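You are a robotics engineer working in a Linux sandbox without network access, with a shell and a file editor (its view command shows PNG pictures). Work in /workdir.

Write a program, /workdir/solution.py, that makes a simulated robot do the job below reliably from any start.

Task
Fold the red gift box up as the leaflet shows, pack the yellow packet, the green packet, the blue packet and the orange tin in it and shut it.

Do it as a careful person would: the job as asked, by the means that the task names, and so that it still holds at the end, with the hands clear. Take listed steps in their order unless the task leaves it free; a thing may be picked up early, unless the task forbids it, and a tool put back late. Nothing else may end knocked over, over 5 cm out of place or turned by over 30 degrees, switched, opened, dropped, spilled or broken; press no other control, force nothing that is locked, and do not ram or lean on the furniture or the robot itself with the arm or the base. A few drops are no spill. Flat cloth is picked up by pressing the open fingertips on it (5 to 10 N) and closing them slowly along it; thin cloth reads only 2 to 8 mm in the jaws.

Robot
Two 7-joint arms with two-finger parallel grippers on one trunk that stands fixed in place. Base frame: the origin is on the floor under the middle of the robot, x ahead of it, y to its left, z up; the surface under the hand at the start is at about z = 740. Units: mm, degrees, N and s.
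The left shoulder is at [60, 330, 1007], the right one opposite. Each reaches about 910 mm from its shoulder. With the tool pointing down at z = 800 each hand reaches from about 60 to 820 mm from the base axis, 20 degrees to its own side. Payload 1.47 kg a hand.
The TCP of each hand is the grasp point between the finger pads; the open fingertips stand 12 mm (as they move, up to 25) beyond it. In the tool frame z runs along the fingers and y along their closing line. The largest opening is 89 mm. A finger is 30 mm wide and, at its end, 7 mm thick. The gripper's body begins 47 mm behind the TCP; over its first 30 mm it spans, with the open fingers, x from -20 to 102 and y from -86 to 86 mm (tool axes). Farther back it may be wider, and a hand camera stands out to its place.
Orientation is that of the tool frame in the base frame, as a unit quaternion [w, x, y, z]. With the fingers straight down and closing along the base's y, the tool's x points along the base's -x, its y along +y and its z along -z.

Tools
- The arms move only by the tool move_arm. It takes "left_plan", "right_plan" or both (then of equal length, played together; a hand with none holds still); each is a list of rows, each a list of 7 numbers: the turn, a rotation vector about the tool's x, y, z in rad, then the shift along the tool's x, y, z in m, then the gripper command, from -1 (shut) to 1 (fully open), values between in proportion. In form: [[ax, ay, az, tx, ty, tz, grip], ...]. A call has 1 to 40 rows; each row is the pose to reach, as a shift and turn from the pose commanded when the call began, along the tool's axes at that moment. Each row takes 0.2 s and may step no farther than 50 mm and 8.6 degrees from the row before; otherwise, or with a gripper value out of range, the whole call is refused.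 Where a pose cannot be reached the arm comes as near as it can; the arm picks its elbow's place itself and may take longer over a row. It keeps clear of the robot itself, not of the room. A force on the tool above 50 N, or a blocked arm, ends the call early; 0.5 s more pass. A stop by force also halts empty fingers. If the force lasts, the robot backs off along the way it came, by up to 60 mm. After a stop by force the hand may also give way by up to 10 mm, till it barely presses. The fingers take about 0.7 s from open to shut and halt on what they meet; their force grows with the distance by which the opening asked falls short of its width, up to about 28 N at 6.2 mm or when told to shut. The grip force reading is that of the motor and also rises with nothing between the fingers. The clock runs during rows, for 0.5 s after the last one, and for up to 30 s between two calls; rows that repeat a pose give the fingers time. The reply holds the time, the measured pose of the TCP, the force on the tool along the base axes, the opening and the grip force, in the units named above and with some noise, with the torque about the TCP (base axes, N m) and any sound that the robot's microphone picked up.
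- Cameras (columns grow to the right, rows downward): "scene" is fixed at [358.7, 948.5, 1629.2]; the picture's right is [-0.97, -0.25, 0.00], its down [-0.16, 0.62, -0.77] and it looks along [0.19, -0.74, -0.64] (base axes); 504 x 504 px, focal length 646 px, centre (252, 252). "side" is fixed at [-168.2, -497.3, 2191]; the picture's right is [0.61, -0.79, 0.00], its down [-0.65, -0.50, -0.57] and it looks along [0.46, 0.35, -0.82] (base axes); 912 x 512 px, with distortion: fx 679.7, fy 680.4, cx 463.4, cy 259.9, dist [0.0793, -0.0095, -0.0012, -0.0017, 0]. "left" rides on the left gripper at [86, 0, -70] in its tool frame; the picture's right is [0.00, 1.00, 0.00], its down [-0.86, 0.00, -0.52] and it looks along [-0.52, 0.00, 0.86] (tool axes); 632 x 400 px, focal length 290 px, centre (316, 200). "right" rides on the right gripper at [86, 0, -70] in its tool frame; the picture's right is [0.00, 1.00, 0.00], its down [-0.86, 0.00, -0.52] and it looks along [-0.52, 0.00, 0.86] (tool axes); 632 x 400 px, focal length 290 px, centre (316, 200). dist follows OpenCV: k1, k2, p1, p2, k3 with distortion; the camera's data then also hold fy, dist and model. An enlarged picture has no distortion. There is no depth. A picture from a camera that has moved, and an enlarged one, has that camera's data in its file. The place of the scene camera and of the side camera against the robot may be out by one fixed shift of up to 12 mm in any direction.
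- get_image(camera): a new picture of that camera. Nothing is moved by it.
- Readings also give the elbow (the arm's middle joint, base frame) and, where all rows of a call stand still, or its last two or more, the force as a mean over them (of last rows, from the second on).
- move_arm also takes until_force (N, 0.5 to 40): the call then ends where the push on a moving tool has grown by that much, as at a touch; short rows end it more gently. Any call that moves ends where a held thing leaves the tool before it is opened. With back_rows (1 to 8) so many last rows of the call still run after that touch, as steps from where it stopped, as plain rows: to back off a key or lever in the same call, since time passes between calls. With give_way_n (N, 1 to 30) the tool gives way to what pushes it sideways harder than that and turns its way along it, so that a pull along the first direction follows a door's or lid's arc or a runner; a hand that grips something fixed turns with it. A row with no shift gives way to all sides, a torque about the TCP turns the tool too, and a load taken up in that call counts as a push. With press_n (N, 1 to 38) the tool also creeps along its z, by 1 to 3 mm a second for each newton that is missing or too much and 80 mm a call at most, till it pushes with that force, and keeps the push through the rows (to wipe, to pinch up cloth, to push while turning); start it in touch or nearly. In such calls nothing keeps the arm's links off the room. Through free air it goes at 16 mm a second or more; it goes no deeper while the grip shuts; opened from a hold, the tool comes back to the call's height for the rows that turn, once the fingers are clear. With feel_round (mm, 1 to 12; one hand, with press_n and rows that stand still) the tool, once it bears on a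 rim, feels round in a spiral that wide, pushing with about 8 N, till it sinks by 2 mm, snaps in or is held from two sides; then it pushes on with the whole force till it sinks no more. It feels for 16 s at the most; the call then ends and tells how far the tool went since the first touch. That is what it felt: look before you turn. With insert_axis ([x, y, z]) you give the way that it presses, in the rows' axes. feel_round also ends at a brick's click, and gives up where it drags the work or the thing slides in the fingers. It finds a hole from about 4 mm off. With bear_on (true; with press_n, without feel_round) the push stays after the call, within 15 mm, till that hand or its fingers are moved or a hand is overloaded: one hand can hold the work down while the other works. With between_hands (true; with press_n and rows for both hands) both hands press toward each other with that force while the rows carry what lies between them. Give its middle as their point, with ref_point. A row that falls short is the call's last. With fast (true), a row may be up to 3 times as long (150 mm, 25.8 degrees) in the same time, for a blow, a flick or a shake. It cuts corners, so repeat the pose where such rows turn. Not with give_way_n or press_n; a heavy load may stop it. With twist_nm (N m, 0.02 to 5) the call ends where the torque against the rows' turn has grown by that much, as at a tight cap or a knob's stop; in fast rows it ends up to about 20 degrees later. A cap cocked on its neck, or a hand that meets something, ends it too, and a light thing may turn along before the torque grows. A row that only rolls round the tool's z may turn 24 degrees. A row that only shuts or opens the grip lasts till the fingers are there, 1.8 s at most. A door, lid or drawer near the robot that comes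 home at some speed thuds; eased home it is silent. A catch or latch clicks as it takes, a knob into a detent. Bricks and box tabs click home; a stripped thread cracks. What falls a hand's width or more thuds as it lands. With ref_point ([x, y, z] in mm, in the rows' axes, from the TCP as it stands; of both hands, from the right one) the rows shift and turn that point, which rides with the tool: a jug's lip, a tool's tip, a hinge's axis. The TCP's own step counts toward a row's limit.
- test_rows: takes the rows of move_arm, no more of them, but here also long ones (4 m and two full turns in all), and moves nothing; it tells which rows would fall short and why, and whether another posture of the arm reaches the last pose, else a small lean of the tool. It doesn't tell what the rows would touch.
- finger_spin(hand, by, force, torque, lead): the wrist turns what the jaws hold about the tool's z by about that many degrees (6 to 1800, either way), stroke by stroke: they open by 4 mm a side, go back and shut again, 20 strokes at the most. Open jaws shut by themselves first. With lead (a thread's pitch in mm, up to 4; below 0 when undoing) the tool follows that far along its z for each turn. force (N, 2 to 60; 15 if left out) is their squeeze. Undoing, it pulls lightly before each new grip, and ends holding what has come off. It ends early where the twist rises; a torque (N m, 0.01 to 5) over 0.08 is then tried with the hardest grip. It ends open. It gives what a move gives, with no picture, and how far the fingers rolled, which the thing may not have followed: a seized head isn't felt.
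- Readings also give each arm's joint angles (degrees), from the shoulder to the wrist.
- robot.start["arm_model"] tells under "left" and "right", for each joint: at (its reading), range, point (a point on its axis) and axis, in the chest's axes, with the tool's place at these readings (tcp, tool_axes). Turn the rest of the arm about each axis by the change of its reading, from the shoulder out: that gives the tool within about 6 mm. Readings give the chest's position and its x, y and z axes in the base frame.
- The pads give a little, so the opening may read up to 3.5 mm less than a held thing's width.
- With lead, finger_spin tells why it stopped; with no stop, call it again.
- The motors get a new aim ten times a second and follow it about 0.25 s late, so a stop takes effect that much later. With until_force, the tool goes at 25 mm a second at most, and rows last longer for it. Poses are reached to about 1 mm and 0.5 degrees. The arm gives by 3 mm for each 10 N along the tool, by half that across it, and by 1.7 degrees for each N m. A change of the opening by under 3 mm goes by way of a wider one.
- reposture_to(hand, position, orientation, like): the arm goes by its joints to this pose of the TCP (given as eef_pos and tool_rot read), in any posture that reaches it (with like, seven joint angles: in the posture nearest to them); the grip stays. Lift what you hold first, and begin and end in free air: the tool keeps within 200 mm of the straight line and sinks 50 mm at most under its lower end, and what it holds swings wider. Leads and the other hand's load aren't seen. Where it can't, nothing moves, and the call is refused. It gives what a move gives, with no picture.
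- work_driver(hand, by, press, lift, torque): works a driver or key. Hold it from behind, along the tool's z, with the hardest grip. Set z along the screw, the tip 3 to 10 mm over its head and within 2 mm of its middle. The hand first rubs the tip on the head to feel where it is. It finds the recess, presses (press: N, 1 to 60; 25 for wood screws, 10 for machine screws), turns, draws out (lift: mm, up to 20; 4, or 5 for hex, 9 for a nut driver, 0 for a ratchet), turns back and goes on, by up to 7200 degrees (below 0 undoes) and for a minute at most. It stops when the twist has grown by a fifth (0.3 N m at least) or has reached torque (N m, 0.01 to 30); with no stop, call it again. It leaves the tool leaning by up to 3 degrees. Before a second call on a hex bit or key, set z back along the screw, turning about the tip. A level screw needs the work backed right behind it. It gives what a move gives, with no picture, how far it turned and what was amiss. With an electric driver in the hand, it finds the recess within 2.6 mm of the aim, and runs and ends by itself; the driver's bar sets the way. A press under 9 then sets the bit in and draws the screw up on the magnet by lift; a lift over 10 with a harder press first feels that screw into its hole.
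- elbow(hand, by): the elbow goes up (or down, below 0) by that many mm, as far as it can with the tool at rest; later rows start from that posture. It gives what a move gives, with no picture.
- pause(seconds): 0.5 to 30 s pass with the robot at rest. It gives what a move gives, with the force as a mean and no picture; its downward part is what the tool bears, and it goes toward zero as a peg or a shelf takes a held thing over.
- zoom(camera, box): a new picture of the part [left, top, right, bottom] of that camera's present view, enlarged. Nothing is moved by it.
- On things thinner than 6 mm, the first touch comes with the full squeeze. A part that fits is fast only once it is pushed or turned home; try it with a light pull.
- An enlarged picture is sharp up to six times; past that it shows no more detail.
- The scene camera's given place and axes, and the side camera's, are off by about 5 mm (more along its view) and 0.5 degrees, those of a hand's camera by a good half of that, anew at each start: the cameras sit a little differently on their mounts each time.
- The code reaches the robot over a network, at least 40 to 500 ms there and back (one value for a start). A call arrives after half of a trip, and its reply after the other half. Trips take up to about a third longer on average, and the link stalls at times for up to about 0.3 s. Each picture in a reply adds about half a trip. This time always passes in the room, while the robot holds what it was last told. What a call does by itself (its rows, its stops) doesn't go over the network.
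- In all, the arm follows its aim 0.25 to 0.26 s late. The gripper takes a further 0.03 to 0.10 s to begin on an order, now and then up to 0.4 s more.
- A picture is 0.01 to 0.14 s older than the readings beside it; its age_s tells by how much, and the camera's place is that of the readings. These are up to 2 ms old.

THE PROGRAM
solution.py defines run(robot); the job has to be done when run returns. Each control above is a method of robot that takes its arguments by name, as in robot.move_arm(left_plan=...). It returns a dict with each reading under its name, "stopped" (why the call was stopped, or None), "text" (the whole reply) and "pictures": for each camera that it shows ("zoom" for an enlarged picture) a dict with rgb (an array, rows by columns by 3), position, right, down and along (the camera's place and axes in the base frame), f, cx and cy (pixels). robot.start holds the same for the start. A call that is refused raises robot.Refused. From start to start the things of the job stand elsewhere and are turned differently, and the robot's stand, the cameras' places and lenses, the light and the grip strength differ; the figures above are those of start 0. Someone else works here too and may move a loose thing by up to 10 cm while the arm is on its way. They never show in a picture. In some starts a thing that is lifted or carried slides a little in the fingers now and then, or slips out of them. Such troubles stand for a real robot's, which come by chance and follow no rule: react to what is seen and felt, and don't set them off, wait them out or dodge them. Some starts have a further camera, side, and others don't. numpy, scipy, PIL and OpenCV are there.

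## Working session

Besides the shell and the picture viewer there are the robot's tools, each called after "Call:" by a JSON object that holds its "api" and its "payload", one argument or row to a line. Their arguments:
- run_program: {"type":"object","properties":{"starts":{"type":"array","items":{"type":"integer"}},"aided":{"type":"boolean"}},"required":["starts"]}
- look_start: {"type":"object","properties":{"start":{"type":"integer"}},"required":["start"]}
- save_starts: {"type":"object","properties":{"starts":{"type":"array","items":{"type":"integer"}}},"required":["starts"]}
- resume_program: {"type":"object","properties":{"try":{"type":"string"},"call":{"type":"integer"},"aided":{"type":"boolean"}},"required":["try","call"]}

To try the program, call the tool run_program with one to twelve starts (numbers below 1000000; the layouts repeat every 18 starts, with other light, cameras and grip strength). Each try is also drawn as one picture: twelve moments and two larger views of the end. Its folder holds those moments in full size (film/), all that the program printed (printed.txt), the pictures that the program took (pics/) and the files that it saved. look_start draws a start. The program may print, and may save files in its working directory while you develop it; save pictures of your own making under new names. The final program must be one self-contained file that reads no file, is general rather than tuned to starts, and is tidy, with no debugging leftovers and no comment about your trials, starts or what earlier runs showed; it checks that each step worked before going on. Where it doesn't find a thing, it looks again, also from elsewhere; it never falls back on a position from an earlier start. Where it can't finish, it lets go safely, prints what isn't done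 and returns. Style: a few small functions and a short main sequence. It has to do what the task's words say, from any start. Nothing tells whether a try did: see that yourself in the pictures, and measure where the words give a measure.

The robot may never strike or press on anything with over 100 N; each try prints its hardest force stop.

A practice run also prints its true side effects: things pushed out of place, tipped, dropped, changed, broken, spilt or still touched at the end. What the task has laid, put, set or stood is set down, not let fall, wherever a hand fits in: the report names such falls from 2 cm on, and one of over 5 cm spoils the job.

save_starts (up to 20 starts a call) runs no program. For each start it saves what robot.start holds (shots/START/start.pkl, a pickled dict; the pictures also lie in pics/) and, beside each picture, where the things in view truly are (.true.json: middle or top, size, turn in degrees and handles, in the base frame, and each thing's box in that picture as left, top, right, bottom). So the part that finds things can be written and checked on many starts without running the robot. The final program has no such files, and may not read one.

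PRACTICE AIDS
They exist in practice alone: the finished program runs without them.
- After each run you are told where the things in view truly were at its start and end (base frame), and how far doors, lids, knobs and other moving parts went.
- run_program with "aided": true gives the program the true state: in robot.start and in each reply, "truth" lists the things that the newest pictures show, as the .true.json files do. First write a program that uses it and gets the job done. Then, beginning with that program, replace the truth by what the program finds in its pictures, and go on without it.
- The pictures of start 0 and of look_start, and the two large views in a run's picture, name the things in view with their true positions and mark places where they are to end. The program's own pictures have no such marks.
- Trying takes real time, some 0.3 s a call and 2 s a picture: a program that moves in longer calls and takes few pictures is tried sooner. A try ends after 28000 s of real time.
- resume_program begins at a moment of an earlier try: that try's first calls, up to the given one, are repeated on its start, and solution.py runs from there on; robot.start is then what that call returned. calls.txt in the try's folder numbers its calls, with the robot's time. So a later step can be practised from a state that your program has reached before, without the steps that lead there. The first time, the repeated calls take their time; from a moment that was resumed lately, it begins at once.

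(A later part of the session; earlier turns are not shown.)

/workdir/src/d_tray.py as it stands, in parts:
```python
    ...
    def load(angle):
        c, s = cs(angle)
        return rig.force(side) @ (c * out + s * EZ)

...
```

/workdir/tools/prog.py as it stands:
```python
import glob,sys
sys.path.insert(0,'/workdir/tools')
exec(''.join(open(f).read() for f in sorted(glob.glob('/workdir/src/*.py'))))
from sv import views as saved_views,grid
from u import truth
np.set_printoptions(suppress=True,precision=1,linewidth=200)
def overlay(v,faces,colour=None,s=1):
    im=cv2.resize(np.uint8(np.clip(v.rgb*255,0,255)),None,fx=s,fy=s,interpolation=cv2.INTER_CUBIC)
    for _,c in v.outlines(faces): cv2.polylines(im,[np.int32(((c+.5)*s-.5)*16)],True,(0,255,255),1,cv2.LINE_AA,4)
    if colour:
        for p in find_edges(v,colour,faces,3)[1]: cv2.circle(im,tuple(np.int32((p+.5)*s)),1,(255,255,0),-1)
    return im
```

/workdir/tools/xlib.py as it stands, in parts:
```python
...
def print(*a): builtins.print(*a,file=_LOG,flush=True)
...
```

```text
truly, at the start (base frame, mm): red gift box middle [473.0, 168.0, 741.0], turned -91.0 degrees; yellow packet middle [389.0, -37.0, 749.0], turned -171.0 degrees; red gift box inside top [474.0, 168.0, 743.0], turned -91.0 degrees; green packet middle [493.0, -89.0, 749.0], turned 149.0 degrees; blue packet middle [750.0, -68.0, 749.0], turned -174.0 degrees; orange tin middle [603.0, -146.0, 749.0], turned -67.0 degrees; red gift box left side middle [475.0, 294.0, 741.0], turned to 0.0 degrees (shut 90.0, open 0.0); herb basket middle [469.0, -225.0, 767.0], turned 90.0 degrees; red gift box left back ear middle [568.0, 292.0, 741.0], turned to 0.0 degrees (shut 90.0, open 0.0); red gift box back wall middle [566.0, 166.0,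 741.0], turned to -0.0 degrees (shut 90.0, open 0.0); red gift box left front ear middle [380.0, 295.0, 741.0], turned to -0.0 degrees (shut 90.0, open 0.0); red gift box front wall middle [379.0, 169.0, 741.0], turned to -0.0 degrees (shut 90.0, open 0.0); spreader disc middle [364.0, -230.0, 748.0], turned 90.0 degrees; riser stem middle [584.0, -235.0, 822.0], turned 90.0 degrees; red gift box wall top middle [351.0, 170.0, 741.0], turned to -0.0 degrees (shut 90.0, open 0.0); red gift box inner wall middle [324.0, 170.0, 741.0], turned to -0.0 degrees (shut 90.0, open 0.0)
truly, at the end (base frame, mm): red gift box middle [413.0, 130.0, 741.0], turned -89.0 degrees; yellow packet middle [454.0, 131.0, 752.0], turned 91.0 degrees; red gift box inside top [415.0, 130.0, 743.0], turned -89.0 degrees; green packet middle [413.0, 193.0, 752.0], turned -179.0 degrees; blue packet middle [414.0, 67.0, 752.0], turned -179.0 degrees; red gift box left lid wing middle [416.0, 227.0, 772.0], turned to 90.9 degrees (shut 90.0, open 0.0); red gift box right lid wing middle [419.0, 34.0, 772.0], turned to 94.0 degrees (shut 90.0, open 0.0); red gift box left side middle [411.0, 232.0, 766.0], turned to 89.5 degrees (shut 90.0, open 0.0); red gift box right side middle [415.0, 28.0, 766.0], turned to 89.5 degrees (shut 90.0, open 0.0); red gift box left back ear middle [478.0, 205.0, 766.0], turned to 89.4 degrees (shut 90.0, open 0.0); red gift box left front ear middle [346.0, 201.0, 766.0], turned to 89.6 degrees (shut 90.0, open 0.0); red gift box right front ear middle [349.0, 56.0, 766.0], turned to 89.6 degrees (shut 90.0, open 0.0); red gift box right back ear middle [481.0, 57.0, 766.0], turned to 89.4 degrees (shut 90.0, open 0.0); red gift box lid middle [420.0, 130.0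, 791.0], turned to 92.5 degrees (shut 90.0, open 0.0); red gift box wall top middle [347.0, 129.0, 790.0], turned to 90.9 degrees (shut 90.0, open 0.0); red gift box lid flap middle [356.0, 129.0, 771.0], turned to 87.1 degrees (shut 90.0, open 0.0)
truly, parts that move: red gift box left side turns from 90 (shut) to 0 (open) degrees: 0 at the start, 0 to 135.5 on the way, 89.5 at the end; red gift box left back ear turns from 90 (shut) to 0 (open) degrees: 0 at the start, -2.2 to 151.9 on the way, 89.4 at the end; red gift box back wall turns from 90 (shut) to 0 (open) degrees: -0 at the start, -1.6 to 71.4 on the way, 12.7 at the end; red gift box left front ear turns from 90 (shut) to 0 (open) degrees: -0 at the start, -2.2 to 147.5 on the way, 89.6 at the end; red gift box front wall turns from 90 (shut) to 0 (open) degrees: -0 at the start, -0.2 to 90.6 on the way, 89.4 at the end; red gift box wall top turns from 90 (shut) to 0 (open) degrees: -0 at the start, -0 to 97.6 on the way, 90.9 at the end; red gift box inner wall turns from 90 (shut) to 0 (open) degrees: -0 at the start, -0 to 109 on the way, 88.3 at the end; red gift box right side turns from 90 (shut) to 0 (open) degrees: 0 at the start, 0 to 135.3 on the way, 89.5 at the end

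start 125: the program ran to its end; ended at 936 s after 434 calls; force stops 0; side effects: none; picture: runs/077_start125/film.png
truly, at the start (base frame, mm): red gift box middle [489.0, 142.0, 741.0], turned 28.0 degrees; yellow packet middle [603.0, -162.0, 749.0], turned -1.0 degrees; red gift box inside top [489.0, 143.0, 743.0], turned 28.0 degrees; green packet middle [494.0, -134.0, 749.0], turned -122.0 degrees; blue packet middle [739.0, -23.0, 749.0], turned 71.0 degrees; orange tin middle [700.0, -130.0, 749.0], turned 161.0 degrees; riser stem middle [634.0, -285.0, 822.0], turned 90.0 degrees; herb basket middle [519.0, -275.0, 767.0], turned 90.0 degrees; red gift box back wall middle [445.0, 224.0, 741.0], turned to -0.0 degrees (shut 90.0, open 0.0); spreader disc middle [414.0, -280.0, 748.0], turned 90.0 degrees; brass gourd urn middle [536.0, -481.0, 814.0], turned -90.0 degrees; red gift box lid middle [403.0, 302.0, 741.0], turned to -0.0 degrees (shut 90.0, open 0.0); red tea plaque middle [384.0, -390.0, 766.0], turned -90.0 degrees; red gift box left back ear middle [334.0, 164.0, 741.0], turned to 0.0 degrees (shut 90.0, open 0.0); red gift box right back ear middle [556.0, 284.0, 741.0], turned to 0.0 degrees (shut 90.0, open 0.0); red gift box left lid wing middle [300.0, 250.0, 741.0], turned to 0.0 degrees (shut 90.0, open 0.0)
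truly, at the end (base frame, mm): red gift box middle [409.0, 124.0, 741.0], turned -89.0 degrees; yellow packet middle [449.0, 126.0, 752.0], turned -89.0 degrees; red gift box inside top [411.0, 124.0, 743.0], turned -89.0 degrees; green packet middle [409.0, 188.0, 752.0], turned -179.0 degrees; blue packet middle [412.0, 58.0, 752.0], turned 3.0 degrees; orange tin middle [387.0, 122.0, 752.0], turned -80.0 degrees; red gift box left lid wing middle [411.0, 220.0, 772.0], turned to 91.2 degrees (shut 90.0, open 0.0); red gift box right lid wing middle [416.0, 28.0, 772.0], turned to 92.3 degrees (shut 90.0, open 0.0); red gift box left side middle [407.0, 225.0, 766.0], turned to 89.5 degrees (shut 90.0, open 0.0); red gift box right side middle [412.0, 22.0, 766.0], turned to 89.5 degrees (shut 90.0, open 0.0); red gift box left back ear middle [473.0, 199.0, 766.0], turned to 89.4 degrees (shut 90.0, open 0.0); red gift box left front ear middle [341.0, 195.0, 766.0], turned to 89.6 degrees (shut 90.0, open 0.0); red gift box right front ear middle [345.0, 50.0, 766.0], turned to 89.6 degrees (shut 90.0, open 0.0); red gift box right back ear middle [477.0, 51.0, 766.0], turned to 89.4 degrees (shut 90.0, open 0.0); red gift box lid middle [416.0, 124.0, 791.0], turned to 92.4 degrees (shut 90.0, open 0.0); red gift box wall top middle [343.0, 122.0, 790.0], turned to 91.0 degrees (shut 90.0, open 0.0)
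truly, parts that move: red gift box back wall turns from 90 (shut) to 0 (open) degrees: -0 at the start, -1.6 to 71.2 on the way, 11.4 at the end; red gift box lid turns from 90 (shut) to 0 (open) degrees: -0 at the start, -0.5 to 92.5 on the way, 92.4 at the end; red gift box left back ear turns from 90 (shut) to 0 (open) degrees: 0 at the start, -2.3 to 151.5 on the way, 89.4 at the end; red gift box right back ear turns from 90 (shut) to 0 (open) degrees: 0 at the start, -2.1 to 152.1 on the way, 89.4 at the end; red gift box left lid wing turns from 90 (shut) to 0 (open) degrees: 0 at the start, -0.1 to 156.5 on the way, 91.2 at the end; red gift box lid flap turns from 90 (shut) to 0 (open) degrees: 0 at the start, 0 to 136.1 on the way, 87.2 at the end; red gift box left front ear turns from 90 (shut) to 0 (open) degrees: -0 at the start, -2.3 to 147.1 on the way, 89.6 at the end; red gift box right lid wing turns from 90 (shut) to 0 (open) degrees: 0 at the start, 0 to 158.5 on the way, 92.3 at the end

start 108: the program ran to its end; ended at 876 s after 385 calls; force stops 0; side effects: none; picture: runs/077_start108/film.png
truly, at the start (base frame, mm): red gift box middle [554.0, 146.0, 741.0], turned -91.0 degrees; yellow packet middle [700.0, -90.0, 749.0], turned -161.0 degrees; red gift box inside top [556.0, 146.0, 743.0], turned -91.0 degrees; green packet middle [490.0, -92.0, 749.0], turned -72.0 degrees; blue packet middle [393.0, -120.0, 749.0], turned 62.0 degrees; orange tin middle [686.0, -182.0, 749.0], turned 95.0 degrees; riser stem middle [634.0, -285.0, 822.0], turned 90.0 degrees; herb basket middle [519.0, -275.0, 767.0], turned 90.0 degrees; brass gourd urn middle [536.0, -481.0, 814.0], turned -90.0 degrees; spreader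 disc middle [414.0, -280.0, 748.0], turned 90.0 degrees; red gift box wall top middle [433.0, 148.0, 741.0], turned to -0.0 degrees (shut 90.0, open 0.0); red gift box front wall middle [460.0, 147.0, 741.0], turned to -0.0 degrees (shut 90.0, open 0.0); red gift box inner wall middle [405.0, 148.0, 741.0], turned to -0.0 degrees (shut 90.0, open 0.0); red gift box right front ear middle [457.0, 21.0, 741.0], turned to -0.0 degrees (shut 90.0, open 0.0); red gift box left front ear middle [461.0, 273.0, 741.0], turned to -0.0 degrees (shut 90.0, open 0.0); gourd urn leaflet middle [833.0, -475.0, 873.0], turned -90.0 degrees
truly, at the end (base frame, mm): red gift box middle [417.0, 124.0, 741.0], turned -89.0 degrees; yellow packet middle [454.0, 123.0, 752.0], turned 92.0 degrees; red gift box inside top [419.0, 124.0, 743.0], turned -89.0 degrees; green packet middle [418.0, 186.0, 752.0], turned 1.0 degrees; blue packet middle [421.0, 60.0, 752.0], turned 2.0 degrees; orange tin middle [396.0, 123.0, 752.0], turned -68.0 degrees; red gift box left lid wing middle [419.0, 221.0, 772.0], turned to 91.8 degrees (shut 90.0, open 0.0); red gift box right lid wing middle [423.0, 28.0, 772.0], turned to 92.6 degrees (shut 90.0, open 0.0); red gift box left side middle [414.0, 226.0, 766.0], turned to 89.5 degrees (shut 90.0, open 0.0); red gift box right side middle [419.0, 22.0, 766.0], turned to 89.5 degrees (shut 90.0, open 0.0); red gift box left back ear middle [481.0, 200.0, 766.0], turned to 89.4 degrees (shut 90.0, open 0.0); red gift box left front ear middle [349.0, 195.0, 766.0], turned to 89.6 degrees (shut 90.0, open 0.0); red gift box right front ear middle [353.0, 50.0, 766.0], turned to 89.6 degrees (shut 90.0, open 0.0); red gift box right back ear middle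 [485.0, 51.0, 766.0], turned to 89.4 degrees (shut 90.0, open 0.0); red gift box lid middle [424.0, 124.0, 790.0], turned to 92.6 degrees (shut 90.0, open 0.0); red gift box wall top middle [351.0, 123.0, 791.0], turned to 89.0 degrees (shut 90.0, open 0.0)
truly, parts that move: red gift box wall top turns from 90 (shut) to 0 (open) degrees: -0 at the start, -0.1 to 92.6 on the way, 89 at the end; red gift box front wall turns from 90 (shut) to 0 (open) degrees: -0 at the start, -0.1 to 90.9 on the way, 89.4 at the end; red gift box inner wall turns from 90 (shut) to 0 (open) degrees: -0 at the start, -0 to 123.1 on the way, 90.1 at the end; red gift box right front ear turns from 90 (shut) to 0 (open) degrees: -0 at the start, -1 to 146.8 on the way, 89.6 at the end; red gift box left front ear turns from 90 (shut) to 0 (open) degrees: -0 at the start, -2 to 148.1 on the way, 89.6 at the end; red gift box left side turns from 90 (shut) to 0 (open) degrees: 0 at the start, 0 to 135.4 on the way, 89.5 at the end; red gift box right side turns from 90 (shut) to 0 (open) degrees: 0 at the start, 0 to 134.8 on the way, 89.5 at the end; red gift box left back ear turns from 90 (shut) to 0 (open) degrees: 0 at the start, -2 to 150.6 on the way, 89.4 at the end

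start 110: the program ran to its end; ended at 989 s after 429 calls; force stops 0; side effects: none; picture: runs/077_start110/film.png
truly, at the start (base frame, mm): red gift box middle [432.0, 28.0, 741.0], turned -12.0 degrees; yellow packet middle [390.0, -224.0, 749.0], turned -88.0 degrees; red gift box inside top [432.0, 30.0, 743.0], turned -12.0 degrees; green packet middle [532.0, -227.0, 749.0], turned -60.0 degrees; blue packet middle [652.0, -226.0, 749.0], turned -25.0 degrees; orange tin middle [664.0, -83.0, 749.0], turned 107.0 degrees; red gift box back wall middle [450.0, 120.0, 741.0], turned to -0.0 degrees (shut 90.0, open 0.0); red gift box lid middle [468.0, 207.0, 741.0], turned to -0.0 degrees (shut 90.0, open 0.0); red gift box right back ear middle [574.0, 94.0, 741.0], turned to 0.0 degrees (shut 90.0, open 0.0); red gift box left back ear middle [327.0, 145.0, 741.0], turned to 0.0 degrees (shut 90.0, open 0.0); red gift box right side middle [555.0, 3.0, 741.0], turned to 0.0 degrees (shut 90.0, open 0.0); red gift box left side middle [308.0, 53.0, 741.0], turned to 0.0 degrees (shut 90.0, open 0.0); red gift box right lid wing middle [582.0, 186.0, 741.0], turned to 0.0 degrees (shut 90.0, open 0.0); red gift box left lid wing middle [356.0, 233.0, 741.0], turned to 0.0 degrees (shut 90.0, open 0.0); red gift box front wall middle [413.0, -64.0, 741.0], turned to -0.0 degrees (shut 90.0, open 0.0); herb basket middle [469.0, -325.0, 767.0], turned 90.0 degrees
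truly, at the end (base frame, mm): red gift box middle [414.0, 101.0, 741.0], turned -90.0 degrees; yellow packet middle [452.0, 105.0, 752.0], turned 90.0 degrees; red gift box inside top [416.0, 101.0, 743.0], turned -90.0 degrees; green packet middle [415.0, 168.0, 752.0], turned -3.0 degrees; blue packet middle [416.0, 36.0, 752.0], turned 3.0 degrees; orange tin middle [392.0, 102.0, 752.0], turned 14.0 degrees; red gift box left lid wing middle [417.0, 197.0, 772.0], turned to 96.2 degrees (shut 90.0, open 0.0); red gift box right lid wing middle [419.0, 6.0, 772.0], turned to 93.3 degrees (shut 90.0, open 0.0); red gift box left side middle [413.0, 203.0, 766.0], turned to 89.5 degrees (shut 90.0, open 0.0); red gift box right side middle [415.0, 0.0, 766.0], turned to 89.5 degrees (shut 90.0, open 0.0); red gift box left front ear middle [347.0, 173.0, 766.0], turned to 89.6 degrees (shut 90.0, open 0.0); red gift box left back ear middle [479.0, 176.0, 766.0], turned to 89.4 degrees (shut 90.0, open 0.0); red gift box right front ear middle [348.0, 29.0, 766.0], turned to 89.6 degrees (shut 90.0, open 0.0); red gift box right back ear middle [480.0, 28.0, 766.0], turned to 89.4 degrees (shut 90.0, open 0.0); red gift box lid middle [421.0, 102.0, 790.0], turned to 92.6 degrees (shut 90.0, open 0.0); red gift box wall top middle [348.0, 101.0, 791.0], turned to 88.9 degrees (shut 90.0, open 0.0)
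truly, parts that move: red gift box back wall turns from 90 (shut) to 0 (open) degrees: -0 at the start, -1.5 to 69.9 on the way, 13.3 at the end; red gift box lid turns from 90 (shut) to 0 (open) degrees: -0 at the start, -0.4 to 92.7 on the way, 92.6 at the end; red gift box right back ear turns from 90 (shut) to 0 (open) degrees: 0 at the start, -4 to 153.3 on the way, 89.4 at the end; red gift box left back ear turns from 90 (shut) to 0 (open) degrees: 0 at the start, -2 to 153.4 on the way, 89.4 at the end; red gift box right side turns from 90 (shut) to 0 (open) degrees: 0 at the start, -0.1 to 136.5 on the way, 89.5 at the end; red gift box left side turns from 90 (shut) to 0 (open) degrees: 0 at the start, 0 to 135.4 on the way, 89.5 at the end; red gift box right lid wing turns from 90 (shut) to 0 (open) degrees: 0 at the start, 0 to 159.3 on the way, 93.3 at the end; red gift box left lid wing turns from 90 (shut) to 0 (open) degrees: 0 at the start, -0.1 to 164.3 on the way, 96.2 at the end

start 115: the program ran to its end; ended at 844 s after 382 calls; force stops 0; side effects: none; picture: runs/077_start115/film.png
truly, at the start (base frame, mm): red gift box middle [496.0, 157.0, 741.0], turned -105.0 degrees; yellow packet middle [325.0, -51.0, 749.0], turned 135.0 degrees; red gift box inside top [498.0, 157.0, 743.0], turned -105.0 degrees; green packet middle [467.0, -88.0, 749.0], turned 39.0 degrees; blue packet middle [567.0, -130.0, 749.0], turned 5.0 degrees; orange tin middle [724.0, -133.0, 749.0], turned -127.0 degrees; herb basket middle [469.0, -225.0, 767.0], turned 90.0 degrees; spreader disc middle [364.0, -230.0, 748.0], turned 90.0 degrees; riser stem middle [584.0, -235.0, 822.0], turned 90.0 degrees; red gift box left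 side middle [528.0, 279.0, 741.0], turned to 0.0 degrees (shut 90.0, open 0.0); red gift box left front ear middle [436.0, 303.0, 741.0], turned to -0.0 degrees (shut 90.0, open 0.0); red gift box front wall middle [405.0, 181.0, 741.0], turned to -0.0 degrees (shut 90.0, open 0.0); red gift box wall top middle [378.0, 188.0, 741.0], turned to -0.0 degrees (shut 90.0, open 0.0); red tea plaque middle [334.0, -340.0, 766.0], turned -90.0 degrees; red gift box inner wall middle [352.0, 195.0, 741.0], turned to -0.0 degrees (shut 90.0, open 0.0); red gift box left back ear middle [618.0, 256.0, 741.0], turned to 0.0 degrees (shut 90.0, open 0.0)
truly, at the end (base frame, mm): red gift box middle [412.0, 132.0, 741.0], turned -91.0 degrees; yellow packet middle [449.0, 131.0, 752.0], turned 89.0 degrees; red gift box inside top [413.0, 132.0, 743.0], turned -91.0 degrees; green packet middle [413.0, 191.0, 752.0], turned 0.0 degrees; blue packet middle [411.0, 69.0, 752.0], turned 0.0 degrees; orange tin middle [389.0, 130.0, 752.0], turned 146.0 degrees; red gift box left lid wing middle [417.0, 228.0, 772.0], turned to 91.0 degrees (shut 90.0, open 0.0); red gift box right lid wing middle [414.0, 35.0, 772.0], turned to 91.7 degrees (shut 90.0, open 0.0); red gift box left side middle [413.0, 233.0, 766.0], turned to 89.5 degrees (shut 90.0, open 0.0); red gift box right side middle [410.0, 30.0, 766.0], turned to 89.5 degrees (shut 90.0, open 0.0); red gift box left back ear middle [479.0, 205.0, 766.0], turned to 89.4 degrees (shut 90.0, open 0.0); red gift box left front ear middle [347.0, 205.0, 766.0], turned to 89.6 degrees (shut 90.0, open 0.0); red gift box right front ear middle [344.0, 60.0, 766.0], turned to 89.6 degrees (shut 90.0, open 0.0); red gift box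 right back ear middle [476.0, 56.0, 766.0], turned to 89.4 degrees (shut 90.0, open 0.0); red gift box lid middle [419.0, 131.0, 790.0], turned to 92.8 degrees (shut 90.0, open 0.0); red gift box wall top middle [346.0, 133.0, 791.0], turned to 89.2 degrees (shut 90.0, open 0.0)
truly, parts that move: red gift box left side turns from 90 (shut) to 0 (open) degrees: 0 at the start, 0 to 136.2 on the way, 89.5 at the end; red gift box left front ear turns from 90 (shut) to 0 (open) degrees: -0 at the start, -3.4 to 146.2 on the way, 89.6 at the end; red gift box front wall turns from 90 (shut) to 0 (open) degrees: -0 at the start, -0.2 to 91.1 on the way, 89.4 at the end; red gift box wall top turns from 90 (shut) to 0 (open) degrees: -0 at the start, -0 to 92.6 on the way, 89.2 at the end; red gift box inner wall turns from 90 (shut) to 0 (open) degrees: -0 at the start, -0 to 122.5 on the way, 89.9 at the end; red gift box left back ear turns from 90 (shut) to 0 (open) degrees: 0 at the start, -3.4 to 152.8 on the way, 89.4 at the end; red gift box right side turns from 90 (shut) to 0 (open) degrees: 0 at the start, -0.1 to 135.1 on the way, 89.5 at the end; red gift box right front ear turns from 90 (shut) to 0 (open) degrees: -0 at the start, -1.6 to 145.4 on the way, 89.6 at the end

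start 116: the program ran to its end; ended at 880 s after 391 calls; force stops 0; side effects: none; picture: runs/077_start116/film.png
truly, at the start (base frame, mm): red gift box middle [462.0, 118.0, 741.0], turned -96.0 degrees; yellow packet middle [314.0, -86.0, 749.0], turned 163.0 degrees; red gift box inside top [464.0, 118.0, 743.0], turned -96.0 degrees; green packet middle [419.0, -70.0, 749.0], turned -40.0 degrees; blue packet middle [511.0, -208.0, 749.0], turned 35.0 degrees; orange tin middle [646.0, -178.0, 749.0], turned -159.0 degrees; riser stem middle [534.0, -285.0, 822.0], turned 90.0 degrees; red gift box left side middle [476.0, 244.0, 741.0], turned to 0.0 degrees (shut 90.0, open 0.0); red gift box back wall middle [556.0, 108.0, 741.0], turned to -0.0 degrees (shut 90.0, open 0.0); red gift box front wall middle [369.0, 129.0, 741.0], turned to -0.0 degrees (shut 90.0, open 0.0); herb basket middle [419.0, -275.0, 767.0], turned 90.0 degrees; red gift box left back ear middle [569.0, 233.0, 741.0], turned to 0.0 degrees (shut 90.0, open 0.0); red gift box left front ear middle [382.0, 254.0, 741.0], turned to -0.0 degrees (shut 90.0, open 0.0); red gift box wall top middle [341.0, 132.0, 741.0], turned to -0.0 degrees (shut 90.0, open 0.0); red gift box inner wall middle [314.0, 135.0, 741.0], turned to -0.0 degrees (shut 90.0, open 0.0); red gift box right side middle [449.0, -7.0, 741.0], turned to 0.0 degrees (shut 90.0, open 0.0)
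truly, at the end (base frame, mm): red gift box middle [414.0, 124.0, 741.0], turned -88.0 degrees; yellow packet middle [451.0, 126.0, 752.0], turned 92.0 degrees; red gift box inside top [416.0, 124.0, 743.0], turned -88.0 degrees; green packet middle [414.0, 189.0, 752.0], turned 1.0 degrees; blue packet middle [415.0, 62.0, 752.0], turned 1.0 degrees; orange tin middle [396.0, 125.0, 752.0], turned 141.0 degrees; red gift box left lid wing middle [416.0, 221.0, 772.0], turned to 91.2 degrees (shut 90.0, open 0.0); red gift box right lid wing middle [421.0, 28.0, 772.0], turned to 93.1 degrees (shut 90.0, open 0.0); red gift box left side middle [412.0, 226.0, 766.0], turned to 89.5 degrees (shut 90.0, open 0.0); red gift box right side middle [417.0, 22.0, 766.0], turned to 89.5 degrees (shut 90.0, open 0.0); red gift box left back ear middle [478.0, 200.0, 766.0], turned to 89.4 degrees (shut 90.0, open 0.0); red gift box right front ear middle [350.0, 50.0, 766.0], turned to 89.6 degrees (shut 90.0, open 0.0); red gift box left front ear middle [346.0, 195.0, 766.0], turned to 89.6 degrees (shut 90.0, open 0.0); red gift box right back ear middle [482.0, 52.0, 766.0], turned to 89.4 degrees (shut 90.0, open 0.0); red gift box lid middle [421.0, 124.0, 790.0], turned to 92.5 degrees (shut 90.0, open 0.0); red gift box wall top middle [348.0, 122.0, 791.0], turned to 89.5 degrees (shut 90.0, open 0.0)
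truly, parts that move: red gift box left side turns from 90 (shut) to 0 (open) degrees: 0 at the start, 0 to 134.6 on the way, 89.5 at the end; red gift box back wall turns from 90 (shut) to 0 (open) degrees: -0 at the start, -1.6 to 71.2 on the way, 11.4 at the end; red gift box front wall turns from 90 (shut) to 0 (open) degrees: -0 at the start, -0.2 to 90.7 on the way, 89.4 at the end; red gift box left back ear turns from 90 (shut) to 0 (open) degrees: 0 at the start, -0.8 to 155 on the way, 89.4 at the end; red gift box left front ear turns from 90 (shut) to 0 (open) degrees: -0 at the start, -0.8 to 147.5 on the way, 89.6 at the end; red gift box wall top turns from 90 (shut) to 0 (open) degrees: -0 at the start, -0.1 to 93.1 on the way, 89.5 at the end; red gift box inner wall turns from 90 (shut) to 0 (open) degrees: -0 at the start, -0 to 123.7 on the way, 89.7 at the end; red gift box right side turns from 90 (shut) to 0 (open) degrees: 0 at the start, 0 to 135.9 on the way, 89.5 at the end
```

```bash
cd /workdir; wc -c runs/077_start*/printed.txt | tail -13; ls runs/077_start119/pics | tail -14
```

```text
0 runs/077_start108/printed.txt
0 runs/077_start109/printed.txt
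0 runs/077_start110/printed.txt
0 runs/077_start111/printed.txt
0 runs/077_start112/printed.txt
0 runs/077_start113/printed.txt
0 runs/077_start114/printed.txt
0 runs/077_start115/printed.txt
0 runs/077_start116/printed.txt
0 runs/077_start118/printed.txt
0 runs/077_start119/printed.txt
0 runs/077_start125/printed.txt
0 total
401_right.json
401_right.png
407_left.json
407_left.png
415_right.json
415_right.png
419_left.json
419_left.png
420_right.json
420_right.png
442_left.json
442_left.png
443_right.json
443_right.png
```

View /workdir/runs/077_start119/film.png

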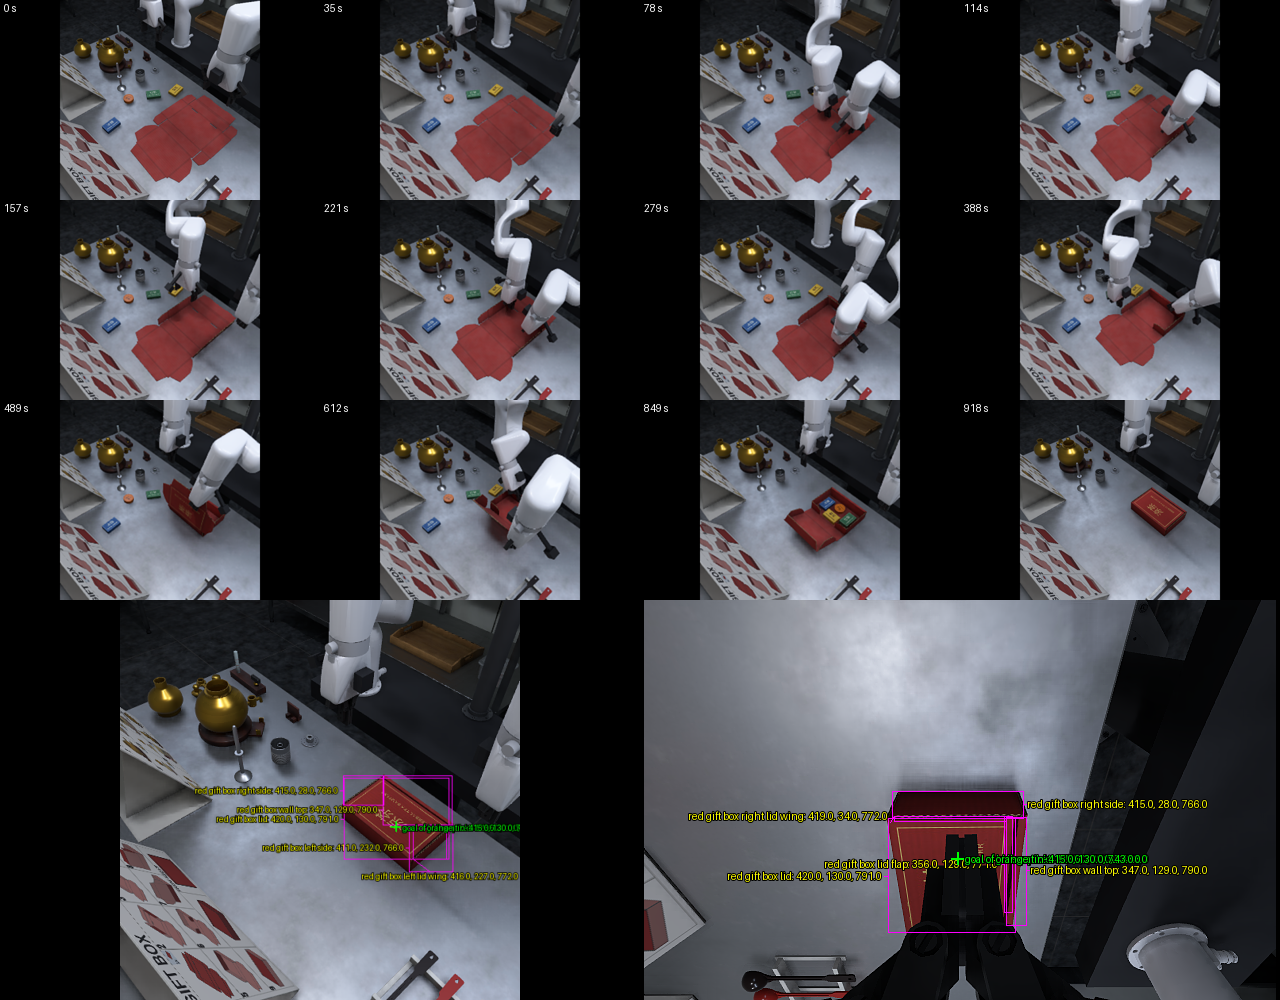

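```bash
cd /workdir; ls runs/077_start125; sed -n 1,3p runs/077_start125/calls.txt; cat runs/077_start125/pics/415_right.json 2>/dev/null | head -c 600; echo; cat tools/sv.py | head -30; grep -n "#" solution.py | grep -v "# -----" | cut -c1-150
```

```text
calls.txt
film
film.png
pics
printed.txt
solution.py
1 2.0 s reposture_to
2 4.6 s reposture_to
3 4.7 s get_image

import pickle,numpy as np,cv2,json
from PIL import Image
def views(k): return pickle.load(open(f'/workdir/runs/{"055" if k<9 else "056"}_start{k}/views.pkl','rb'))
def grid(ims,cols,w=None,path='/workdir/pics/m.png'):
    if w: ims=[cv2.resize(i,(w,int(i.shape[0]*w/i.shape[1])),interpolation=cv2.INTER_AREA) for i in ims]
    ims=[np.dstack([i]*3) if i.ndim==2 else i for i in ims]
    while len(ims)%cols: ims.append(ims[0]*0)
    Image.fromarray(np.vstack([np.hstack(ims[i:i+cols]) for i in range(0,len(ims),cols)]).astype(np.uint8)).save(path)
21:GIVE = 0.68  # mm by which the arm yields to each newton
231:# Each panel: its parent, a point of its crease, the way it points from there, and its
232:# outline, all on the flat blank. Panels that come in pairs are given for the right side.
259:        "green": (135, 30, 0.18), "blue": (215, 15, 0.28)}  # hue, its tolerance, least saturation
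311:        if colour in GOODS:  # lettering and borders leave holes
463:BESIDE = 190  # X at which the goods are carried round the lid
797:    if rig.folds["front"] > 25:  # rolled already, but not locked
1131:# Places in the box (X, Y, turn) that leave room for the fingers, the wings and the flap.
1135:WRIST = (-125, 50, 50, 215)  # room that the wrist takes when the hand leans away from its shoulder
```

```bash
cd /workdir; cat src/b_vision.py
```

```text
# ---------------------------------------------------------------- shapes

def mirrored(half):
    return half + [(-x, y) for x, y in half[::-1]]


# Each panel: its parent, a point of its crease, the way it points from there, and its
# outline, all on the flat blank. Panels that come in pairs are given for the right side.
MIDDLE_PANELS = {
    "floor": (None, (0, 0), (0, 1), mirrored([(101.5, -69), (101.5, 69)])),
    "front": ("floor", (0, -69), (0, -1), mirrored([(103, -118), (103, -69)])),
    "ridge": ("front", (0, -118), (0, -1), mirrored([(103, -125), (103, -118)])),
    "inner": ("ridge", (0, -125), (0, -1), mirrored([(95.5, -171.5), (98, -125)])),
    "back": ("floor", (0, 69), (0, 1), mirrored([(101.5, 69), (101.5, 118)])),
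    "lid": ("back", (0, 118), (0, 1), mirrored([(97, 118), (97, 246.5)])),
    "flap": ("lid", (0, 246.5), (0, 1), mirrored([(92, 246.5), (81.5, 288)])),
}
PAIRED_PANELS = {
    "side": ("floor", (101.5, 0), (1, 0), [(101.5, -66), (150.5, -66), (150.5, 66), (101.5, 66)]),
    "front ear": ("side", (0, -66), (0, -1), [(104.5, -125), (138.5, -125), (149, -105), (149, -66), (104.5, -66)]),
    "back ear": ("side", (0, 66), (0, 1), [(104.5, 66), (149, 66), (149, 102), (139, 121.5), (104.5, 121.5)]),
    "wing": ("lid", (97, 0), (1, 0),
             [(97, 124), (112, 131), (122, 141), (131, 155), (139, 171), (139, 224), (97, 240)]),
}
PANELS = dict(MIDDLE_PANELS)
PANELS.update({(name, s): (parent if parent in MIDDLE_PANELS else (parent, s), np.multiply(at, (s, 1)),
                           np.multiply(way, (s, 1)), np.multiply(outline, (s, 1))[::s])
               for name, (parent, at, way, outline) in PAIRED_PANELS.items() for s in HAND})

PACKET = np.array([(35, -22), (35, 22), (-35, 22), (-35, -22)])
TIN = 25 * np.transpose(cs(np.arange(0, 360, 20)))
GOODS = {"yellow": PACKET, "green": PACKET, "blue": PACKET, "orange": TIN}
GOODS_HEIGHT = 18
HUES = {"red": (2, 11, 0.35), "orange": (23, 10, 0.2), "yellow": (44, 10, 0.35),
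        "green": (135, 30, 0.18), "blue": (215, 15, 0.28)}  # hue, its tolerance, least saturation


def at_height(outline, z):
    return np.column_stack([outline, np.full(len(outline), z)])


def box_faces(pose, folds):
    """Both faces of each panel in the base frame, each listed anticlockwise as seen from outside."""
    placed, faces = {None: (spin(EZ, pose[2]).as_matrix(), to_base(pose, np.zeros(3)))}, []
    for name, (parent, at, way, outline) in PANELS.items():
        turn, shift = placed[parent]
        if folds.get(name):
            fold, crease = spin([way[1], -way[0], 0], folds[name]).as_matrix(), np.array([*at, 1.5])
            turn, shift = turn @ fold, shift + turn @ (crease - fold @ crease)
        placed[name] = turn, shift
        faces += [at_height(outline, 3) @ turn.T + shift, at_height(outline, 0)[::-1] @ turn.T + shift]
    return faces


def goods_faces(name, pose):
    """The top of a packet or of the tin, and then its sides."""
    top, foot = (to_base(pose, at_height(GOODS[name], z)) for z in (GOODS_HEIGHT, 0))
    return [top] + [np.array([top[i], top[i - 1], foot[i - 1], foot[i]]) for i in range(len(top))]


# ---------------------------------------------------------------- seeing

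MAP_X, MAP_Y, CELL = np.arange(0, 1100, 4.0), np.arange(-500, 750, 4.0), 4.0


class View:
    """A picture of a hand's camera, with the colour cast taken out."""

    def __init__(self, picture, mount):
        self.picture, self.mount = picture, mount
        rgb = np.asarray(picture["rgb"], np.float32)
        grey = (rgb.min(2) > 0.62 * rgb.max(2)) & (rgb.min(2) > 60) & (rgb.max(2) < 245)
        cast = np.median(rgb[grey], 0) if grey.sum() > 2000 else np.full(3, 128, np.float32)
        self.rgb = cv2.GaussianBlur(rgb * (cast.mean() / cast) / 255, (0, 0), 0.7)
        self.hue, self.saturation, self.value = cv2.split(cv2.cvtColor(self.rgb, cv2.COLOR_RGB2HSV))
        self.dark = (self.value < 0.19) & (self.saturation < 0.45) | (self.value < 0.08)

    def project(self, points):
        p = self.picture
        local = (points - np.array(p["position"])) @ np.transpose([p["right"], p["down"], p["along"]])
        local = local + np.cross(np.radians(self.mount[:3]), local) + self.mount[3:]
        return p["f"] * local[..., :2] / np.maximum(local[..., 2:], 10) + [p["cx"] - 0.5, p["cy"] - 0.5]

    def mask(self, colour):
        hue, tolerance, saturation = HUES[colour]
        mask = np.uint8((abs(wrap(self.hue - hue)) < tolerance) & (self.saturation > saturation) & ~self.dark)
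        if colour in GOODS:  # lettering and borders leave holes
            mask = cv2.morphologyEx(mask, cv2.MORPH_CLOSE, np.ones((9, 9)))
            for patch in cv2.findContours(mask, cv2.RETR_EXTERNAL, cv2.CHAIN_APPROX_SIMPLE)[0]:
                hull = cv2.fillConvexPoly(np.zeros_like(mask), cv2.convexHull(patch), 1)
                if mask[hull > 0].mean() > 0.65:
                    mask |= hull
        return mask

    def bare(self):
        """Where there is plain grey table."""
        shade = np.log(cv2.GaussianBlur(self.value, (0, 0), 1) + 0.02)
        smooth = np.hypot(cv2.Sobel(shade, -1, 1, 0), cv2.Sobel(shade, -1, 0, 1)) < 0.16
        plain = cv2.morphologyEx(np.uint8(smooth & (self.saturation < 0.2) & (self.value > 0.22)),
                                 cv2.MORPH_OPEN, np.ones((5, 5)))
        _, labels, stats, _ = cv2.connectedComponentsWithStats(plain, connectivity=4)
        return (labels > 0) & (stats[labels, cv2.CC_STAT_AREA] > 3000)

    def votes(self, colour):
        """+1 where the colour is, -1 where it is not, 0 where the black fingers may hide it."""
        return np.where(self.mask(colour), 1, self.dark - 1.0).astype(np.float32)

    def tint(self, colour):
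        """How strong the colour is in each pixel; it falls evenly across a blurred edge."""
        pure = cv2.cvtColor(np.float32([[[HUES[colour][0], 1, 1]]]), cv2.COLOR_HSV2RGB)[0, 0]
        return self.rgb @ (pure - pure.mean())

    def from_above(self, image, z):
        """An image of this camera as a map of the level z above the table."""
        x, y = np.meshgrid(MAP_X, MAP_Y, indexing="ij")
        return sample(image, self.project(np.dstack([x, y, np.full(x.shape, TABLE + z)])))

    def outlines(self, faces):
        """The faces that are turned to the camera, as (first corner's number, corners in the picture)."""
        firsts = np.cumsum([0] + [len(face) for face in faces])
        corners = np.split(self.project(np.vstack(faces)).astype(np.float32), firsts[1:-1])
        return [(first, c) for first, c in zip(firsts, corners) if cv2.contourArea(c, True) < 0]

    def silhouette(self, faces):
        image = np.zeros(self.dark.shape, np.uint8)
        for _, corners in self.outlines(faces):
            cv2.fillPoly(image, [np.int32(corners * 16)], 1, shift=4)
        return image


def sample(image, pixels):
    return cv2.remap(np.float32(image), np.float32(pixels), None, cv2.INTER_LINEAR)


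def stamp(outlines, turn, radius):
    """Outlines turned about their origin and drawn on the map's grid, with the origin in the middle."""
    half = int(radius / CELL)
    image = np.zeros((2 * half + 1, 2 * half + 1), np.float32)
    for outline in outlines:
        cells = spin(EZ, turn).apply(at_height(outline, 0))[:, 1::-1] / CELL + half
        cv2.fillPoly(image, [np.int32(cells * 16)], 1, shift=4)
    return image


def footprint(faces, margin):
    """The cells of the map that lie under these faces or within the margin."""
    image = np.zeros((len(MAP_X), len(MAP_Y)), np.uint8)
    for face in faces:
        cv2.fillPoly(image, [np.int32((face[:, 1::-1] - [MAP_Y[0], MAP_X[0]]) / CELL * 16)], 1, shift=4)
    return distance_to(image) <= margin


def distance_to(cells):
    return CELL * cv2.distanceTransform(np.uint8(cells == 0), cv2.DIST_L2, 5)


def spot(views, colour, outlines, z, turns, doubt=0):
    """Searches the whole table for a flat shape of one colour; gives its pose and a score up to 1."""
    maps = [view.from_above(view.votes(colour), z) for view in views]
    votes = sum(maps) / np.maximum(sum(map(abs, maps)), 1)
    best = (None, -1)
    for turn in turns:
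        shape = stamp(outlines, turn, max(np.hypot(*np.vstack(outlines).T)) + 24)
        rim = cv2.dilate(shape, np.ones((11, 11))) - cv2.dilate(shape, np.ones((5, 5)))
        score = (cv2.filter2D(votes, -1, shape / shape.sum(), borderType=cv2.BORDER_CONSTANT) - doubt
                 - cv2.filter2D(np.maximum(votes, 0), -1, 2 * rim / rim.sum(), borderType=cv2.BORDER_CONSTANT))
        i, j = np.unravel_index(score.argmax(), score.shape)
        best = max(best, (np.array([MAP_X[i], MAP_Y[j], turn]), score[i, j]), key=lambda found: found[1])
    return best


def match_area(views, colour, model, start, spread):
    """Varies one value of the model at a time until its silhouettes cover the colour best."""
    votes = [view.votes(colour) for view in views]

    def score(values):
        faces = model(values)
        cover = sum(vote[view.silhouette(faces) > 0].sum() for view, vote in zip(views, votes))
        return cover - 30 * np.sum(((values - start) / spread) ** 2)

    values = np.array(start, float)
    for scale in (1, 1, 0.4, 0.15):
        for step in np.diag(spread) * scale:
            values = max((values + k * step for k in (0, -0.5, 0.5, -1, 1, -2, 2)), key=score)
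    return values


def find_edges(view, colour, faces, reach):
    """Looks across the silhouette's rim for where the colour ends.
    Gives the corners' numbers of each edge, the pixel found, and how many could have been found."""
    rows = [(first + (i - 1) % len(c), first + i, *(c[i - 1] + t * (c[i] - c[i - 1])), *(c[i] - c[i - 1]))
            for first, c in view.outlines(faces) for i in range(len(c))
            for count in [int(min(np.linalg.norm(c[i] - c[i - 1]), 800) / 4)] for t in (np.arange(count) + 0.5) / count]
    rows = np.reshape(rows, (-1, 6))
    ends, points, out = rows[:, :2].astype(int), rows[:, 2:4], rows[:, 5:3:-1] * [-1, 1]
    out /= np.linalg.norm(out, axis=1, keepdims=True)

    def across(image, offsets):
        return sample(image, points[:, None] + out[:, None] * np.reshape(offsets, (-1, 1)))

    if not len(rows):
        return ends, points, 0
    rim = (across(view.silhouette(faces), [3, 5]).max(1) < 0.1) & (across(~view.dark, [-4, 4]).min(1) > 0.9)
    offsets = np.arange(-reach - 2.5, reach + 3, 0.5)
    tint, inside = across(view.tint(colour), offsets), across(view.mask(colour), offsets)
    drop = (tint[:, 3:-7] - tint[:, 7:-3]) * (inside[:, :-10] > 0.5) * (inside[:, 10:] < 0.5)
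    offsets = offsets[5:-5]
    peak = (drop * np.exp(-0.5 * (offsets / reach) ** 2)).argmax(1)
    near = np.maximum(drop, 0) ** 2 * (abs(offsets - offsets[peak, None]) < 1.6)
    found = rim & (drop.max(1) > 0.025) & (peak > 0) & (peak < len(offsets) - 1)
    shift = near[found] @ offsets / near[found].sum(1)
    return ends[found], points[found] + out[found] * shift[:, None], rim.sum()


def match_edges(views, colour, model, start, spread, reaches=(10, 6, 4, 3)):
    """Fits the model's values to the edges in the pictures; also gives the share of its rim that fits."""
    def misses(values):
        corners, result = np.vstack(model(values)), []
        for view, (ends, pixels, _) in zip(views, edges):
            a, b = view.project(corners)[ends.T]
            along = (b - a) / np.linalg.norm(b - a, axis=1, keepdims=True)
            result.append(along[:, 0] * (pixels - a)[:, 1] - along[:, 1] * (pixels - a)[:, 0])
        return np.concatenate(result)

    def errors(values):
        miss = misses(values)
        return np.concatenate([miss / np.sqrt(1 + (miss * 3 / reach) ** 2), 2 * (values - start) / spread])

    values = np.array(start, float)
    for reach in reaches:
        edges = [find_edges(view, colour, model(values), reach) for view in views]
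        values = least_squares(errors, values, x_scale=spread, max_nfev=12).x
    return values, np.sum(abs(misses(values)) < 2) / max(sum(edge[2] for edge in edges), 20)
```

```bash
cd /workdir; cat > tools/packscan.py <<'E'
# packscan.py RUN : what the saved pictures of a clean run show during packing (positions in base frame)
import sys,glob,json,os; sys.path.insert(0,'/workdir/tools')
from prog import *
from PIL import Image
class R: goods={}
for d in sorted(glob.glob(f'/workdir/runs/{sys.argv[1]}_start*')):
    fs=sorted(glob.glob(d+'/pics/*.json'),key=lambda f:int(os.path.basename(f).split('_')[0]))
    fs=[f for f in fs if 'left' in f or 'right' in f]
    seq=''
    for f in fs:
        j=json.load(open(f)); side='l' if 'left' in f else 'r'; z=j['position'][2]-740
        seq+=side if z<240 and side=='r' else side.upper()
    print(d[-3:],seq[-46:])
E
python tools/packscan.py 077; f=$(ls runs/077_start125/pics/*right.json | tail -1); cat $f | tr -d '\n ' | head -c 400
```

```text
108 RLLRRLRRLRLLRRLRLLRLRLLRLLLRLRrLRrLRrLRrLRLRLR
109 LRRLRRLRLLRRLRLLRLRLLRLLLRLRrrrLRrLRrLRrLRLRLR
110 RRLRLLRRLRLLRLRLLRLLLRLRrRRrLRrLRrRRrLRrLRLRLR
111 RRLRRLRLLRRLRLLRLRLLRLLLRLRrLRrLRrLRrrRrLRLRLR
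112 RRLRRLRLLRRLRLLRLRLLRLLLRLRrLRrRRrLRrLRrLRLRLR
113 RLLRRLRRLRLLRRLRLLRLRLLRLLLRLRrLRrLRrLRrLRLRLR
114 RLLRRLRRLRLLRRLRLLRLRLLRLLLRLRrLRrLRrLRrLRLRLR
115 RLLRRLRRLRLLRRLRLLRLRLLRLLLRLRrLRrLRrLRrLRLRLR
116 LRRLRRLRLLRRLRLLRLRLLRLLLRLRrLRrLRrLRrrrLRLRLR
118 RLLRRLRRLRLLRRLRLLRLRLLRLLLRLRrLRrLRrLRrLRLRLR
119 LRRLRRLRLLRRLRLLRLRLLRLLLRLRrLRrLRrLRrrrLRLRLR
125 RRLRRLRLLRRLRLLRLRLLRLLLRLRrLRrrrLRrLRrrLRLRLR
{"position":[414.8,-145.1,1034.2],"right":[-0.9998,-0.0211,0.0014],"down":[-0.0174,0.8563,0.5162],"along":[-0.0121,0.516,-0.8565],"f":290.1,"cx":316.0,"cy":200.0,"age_s":0.131}
```

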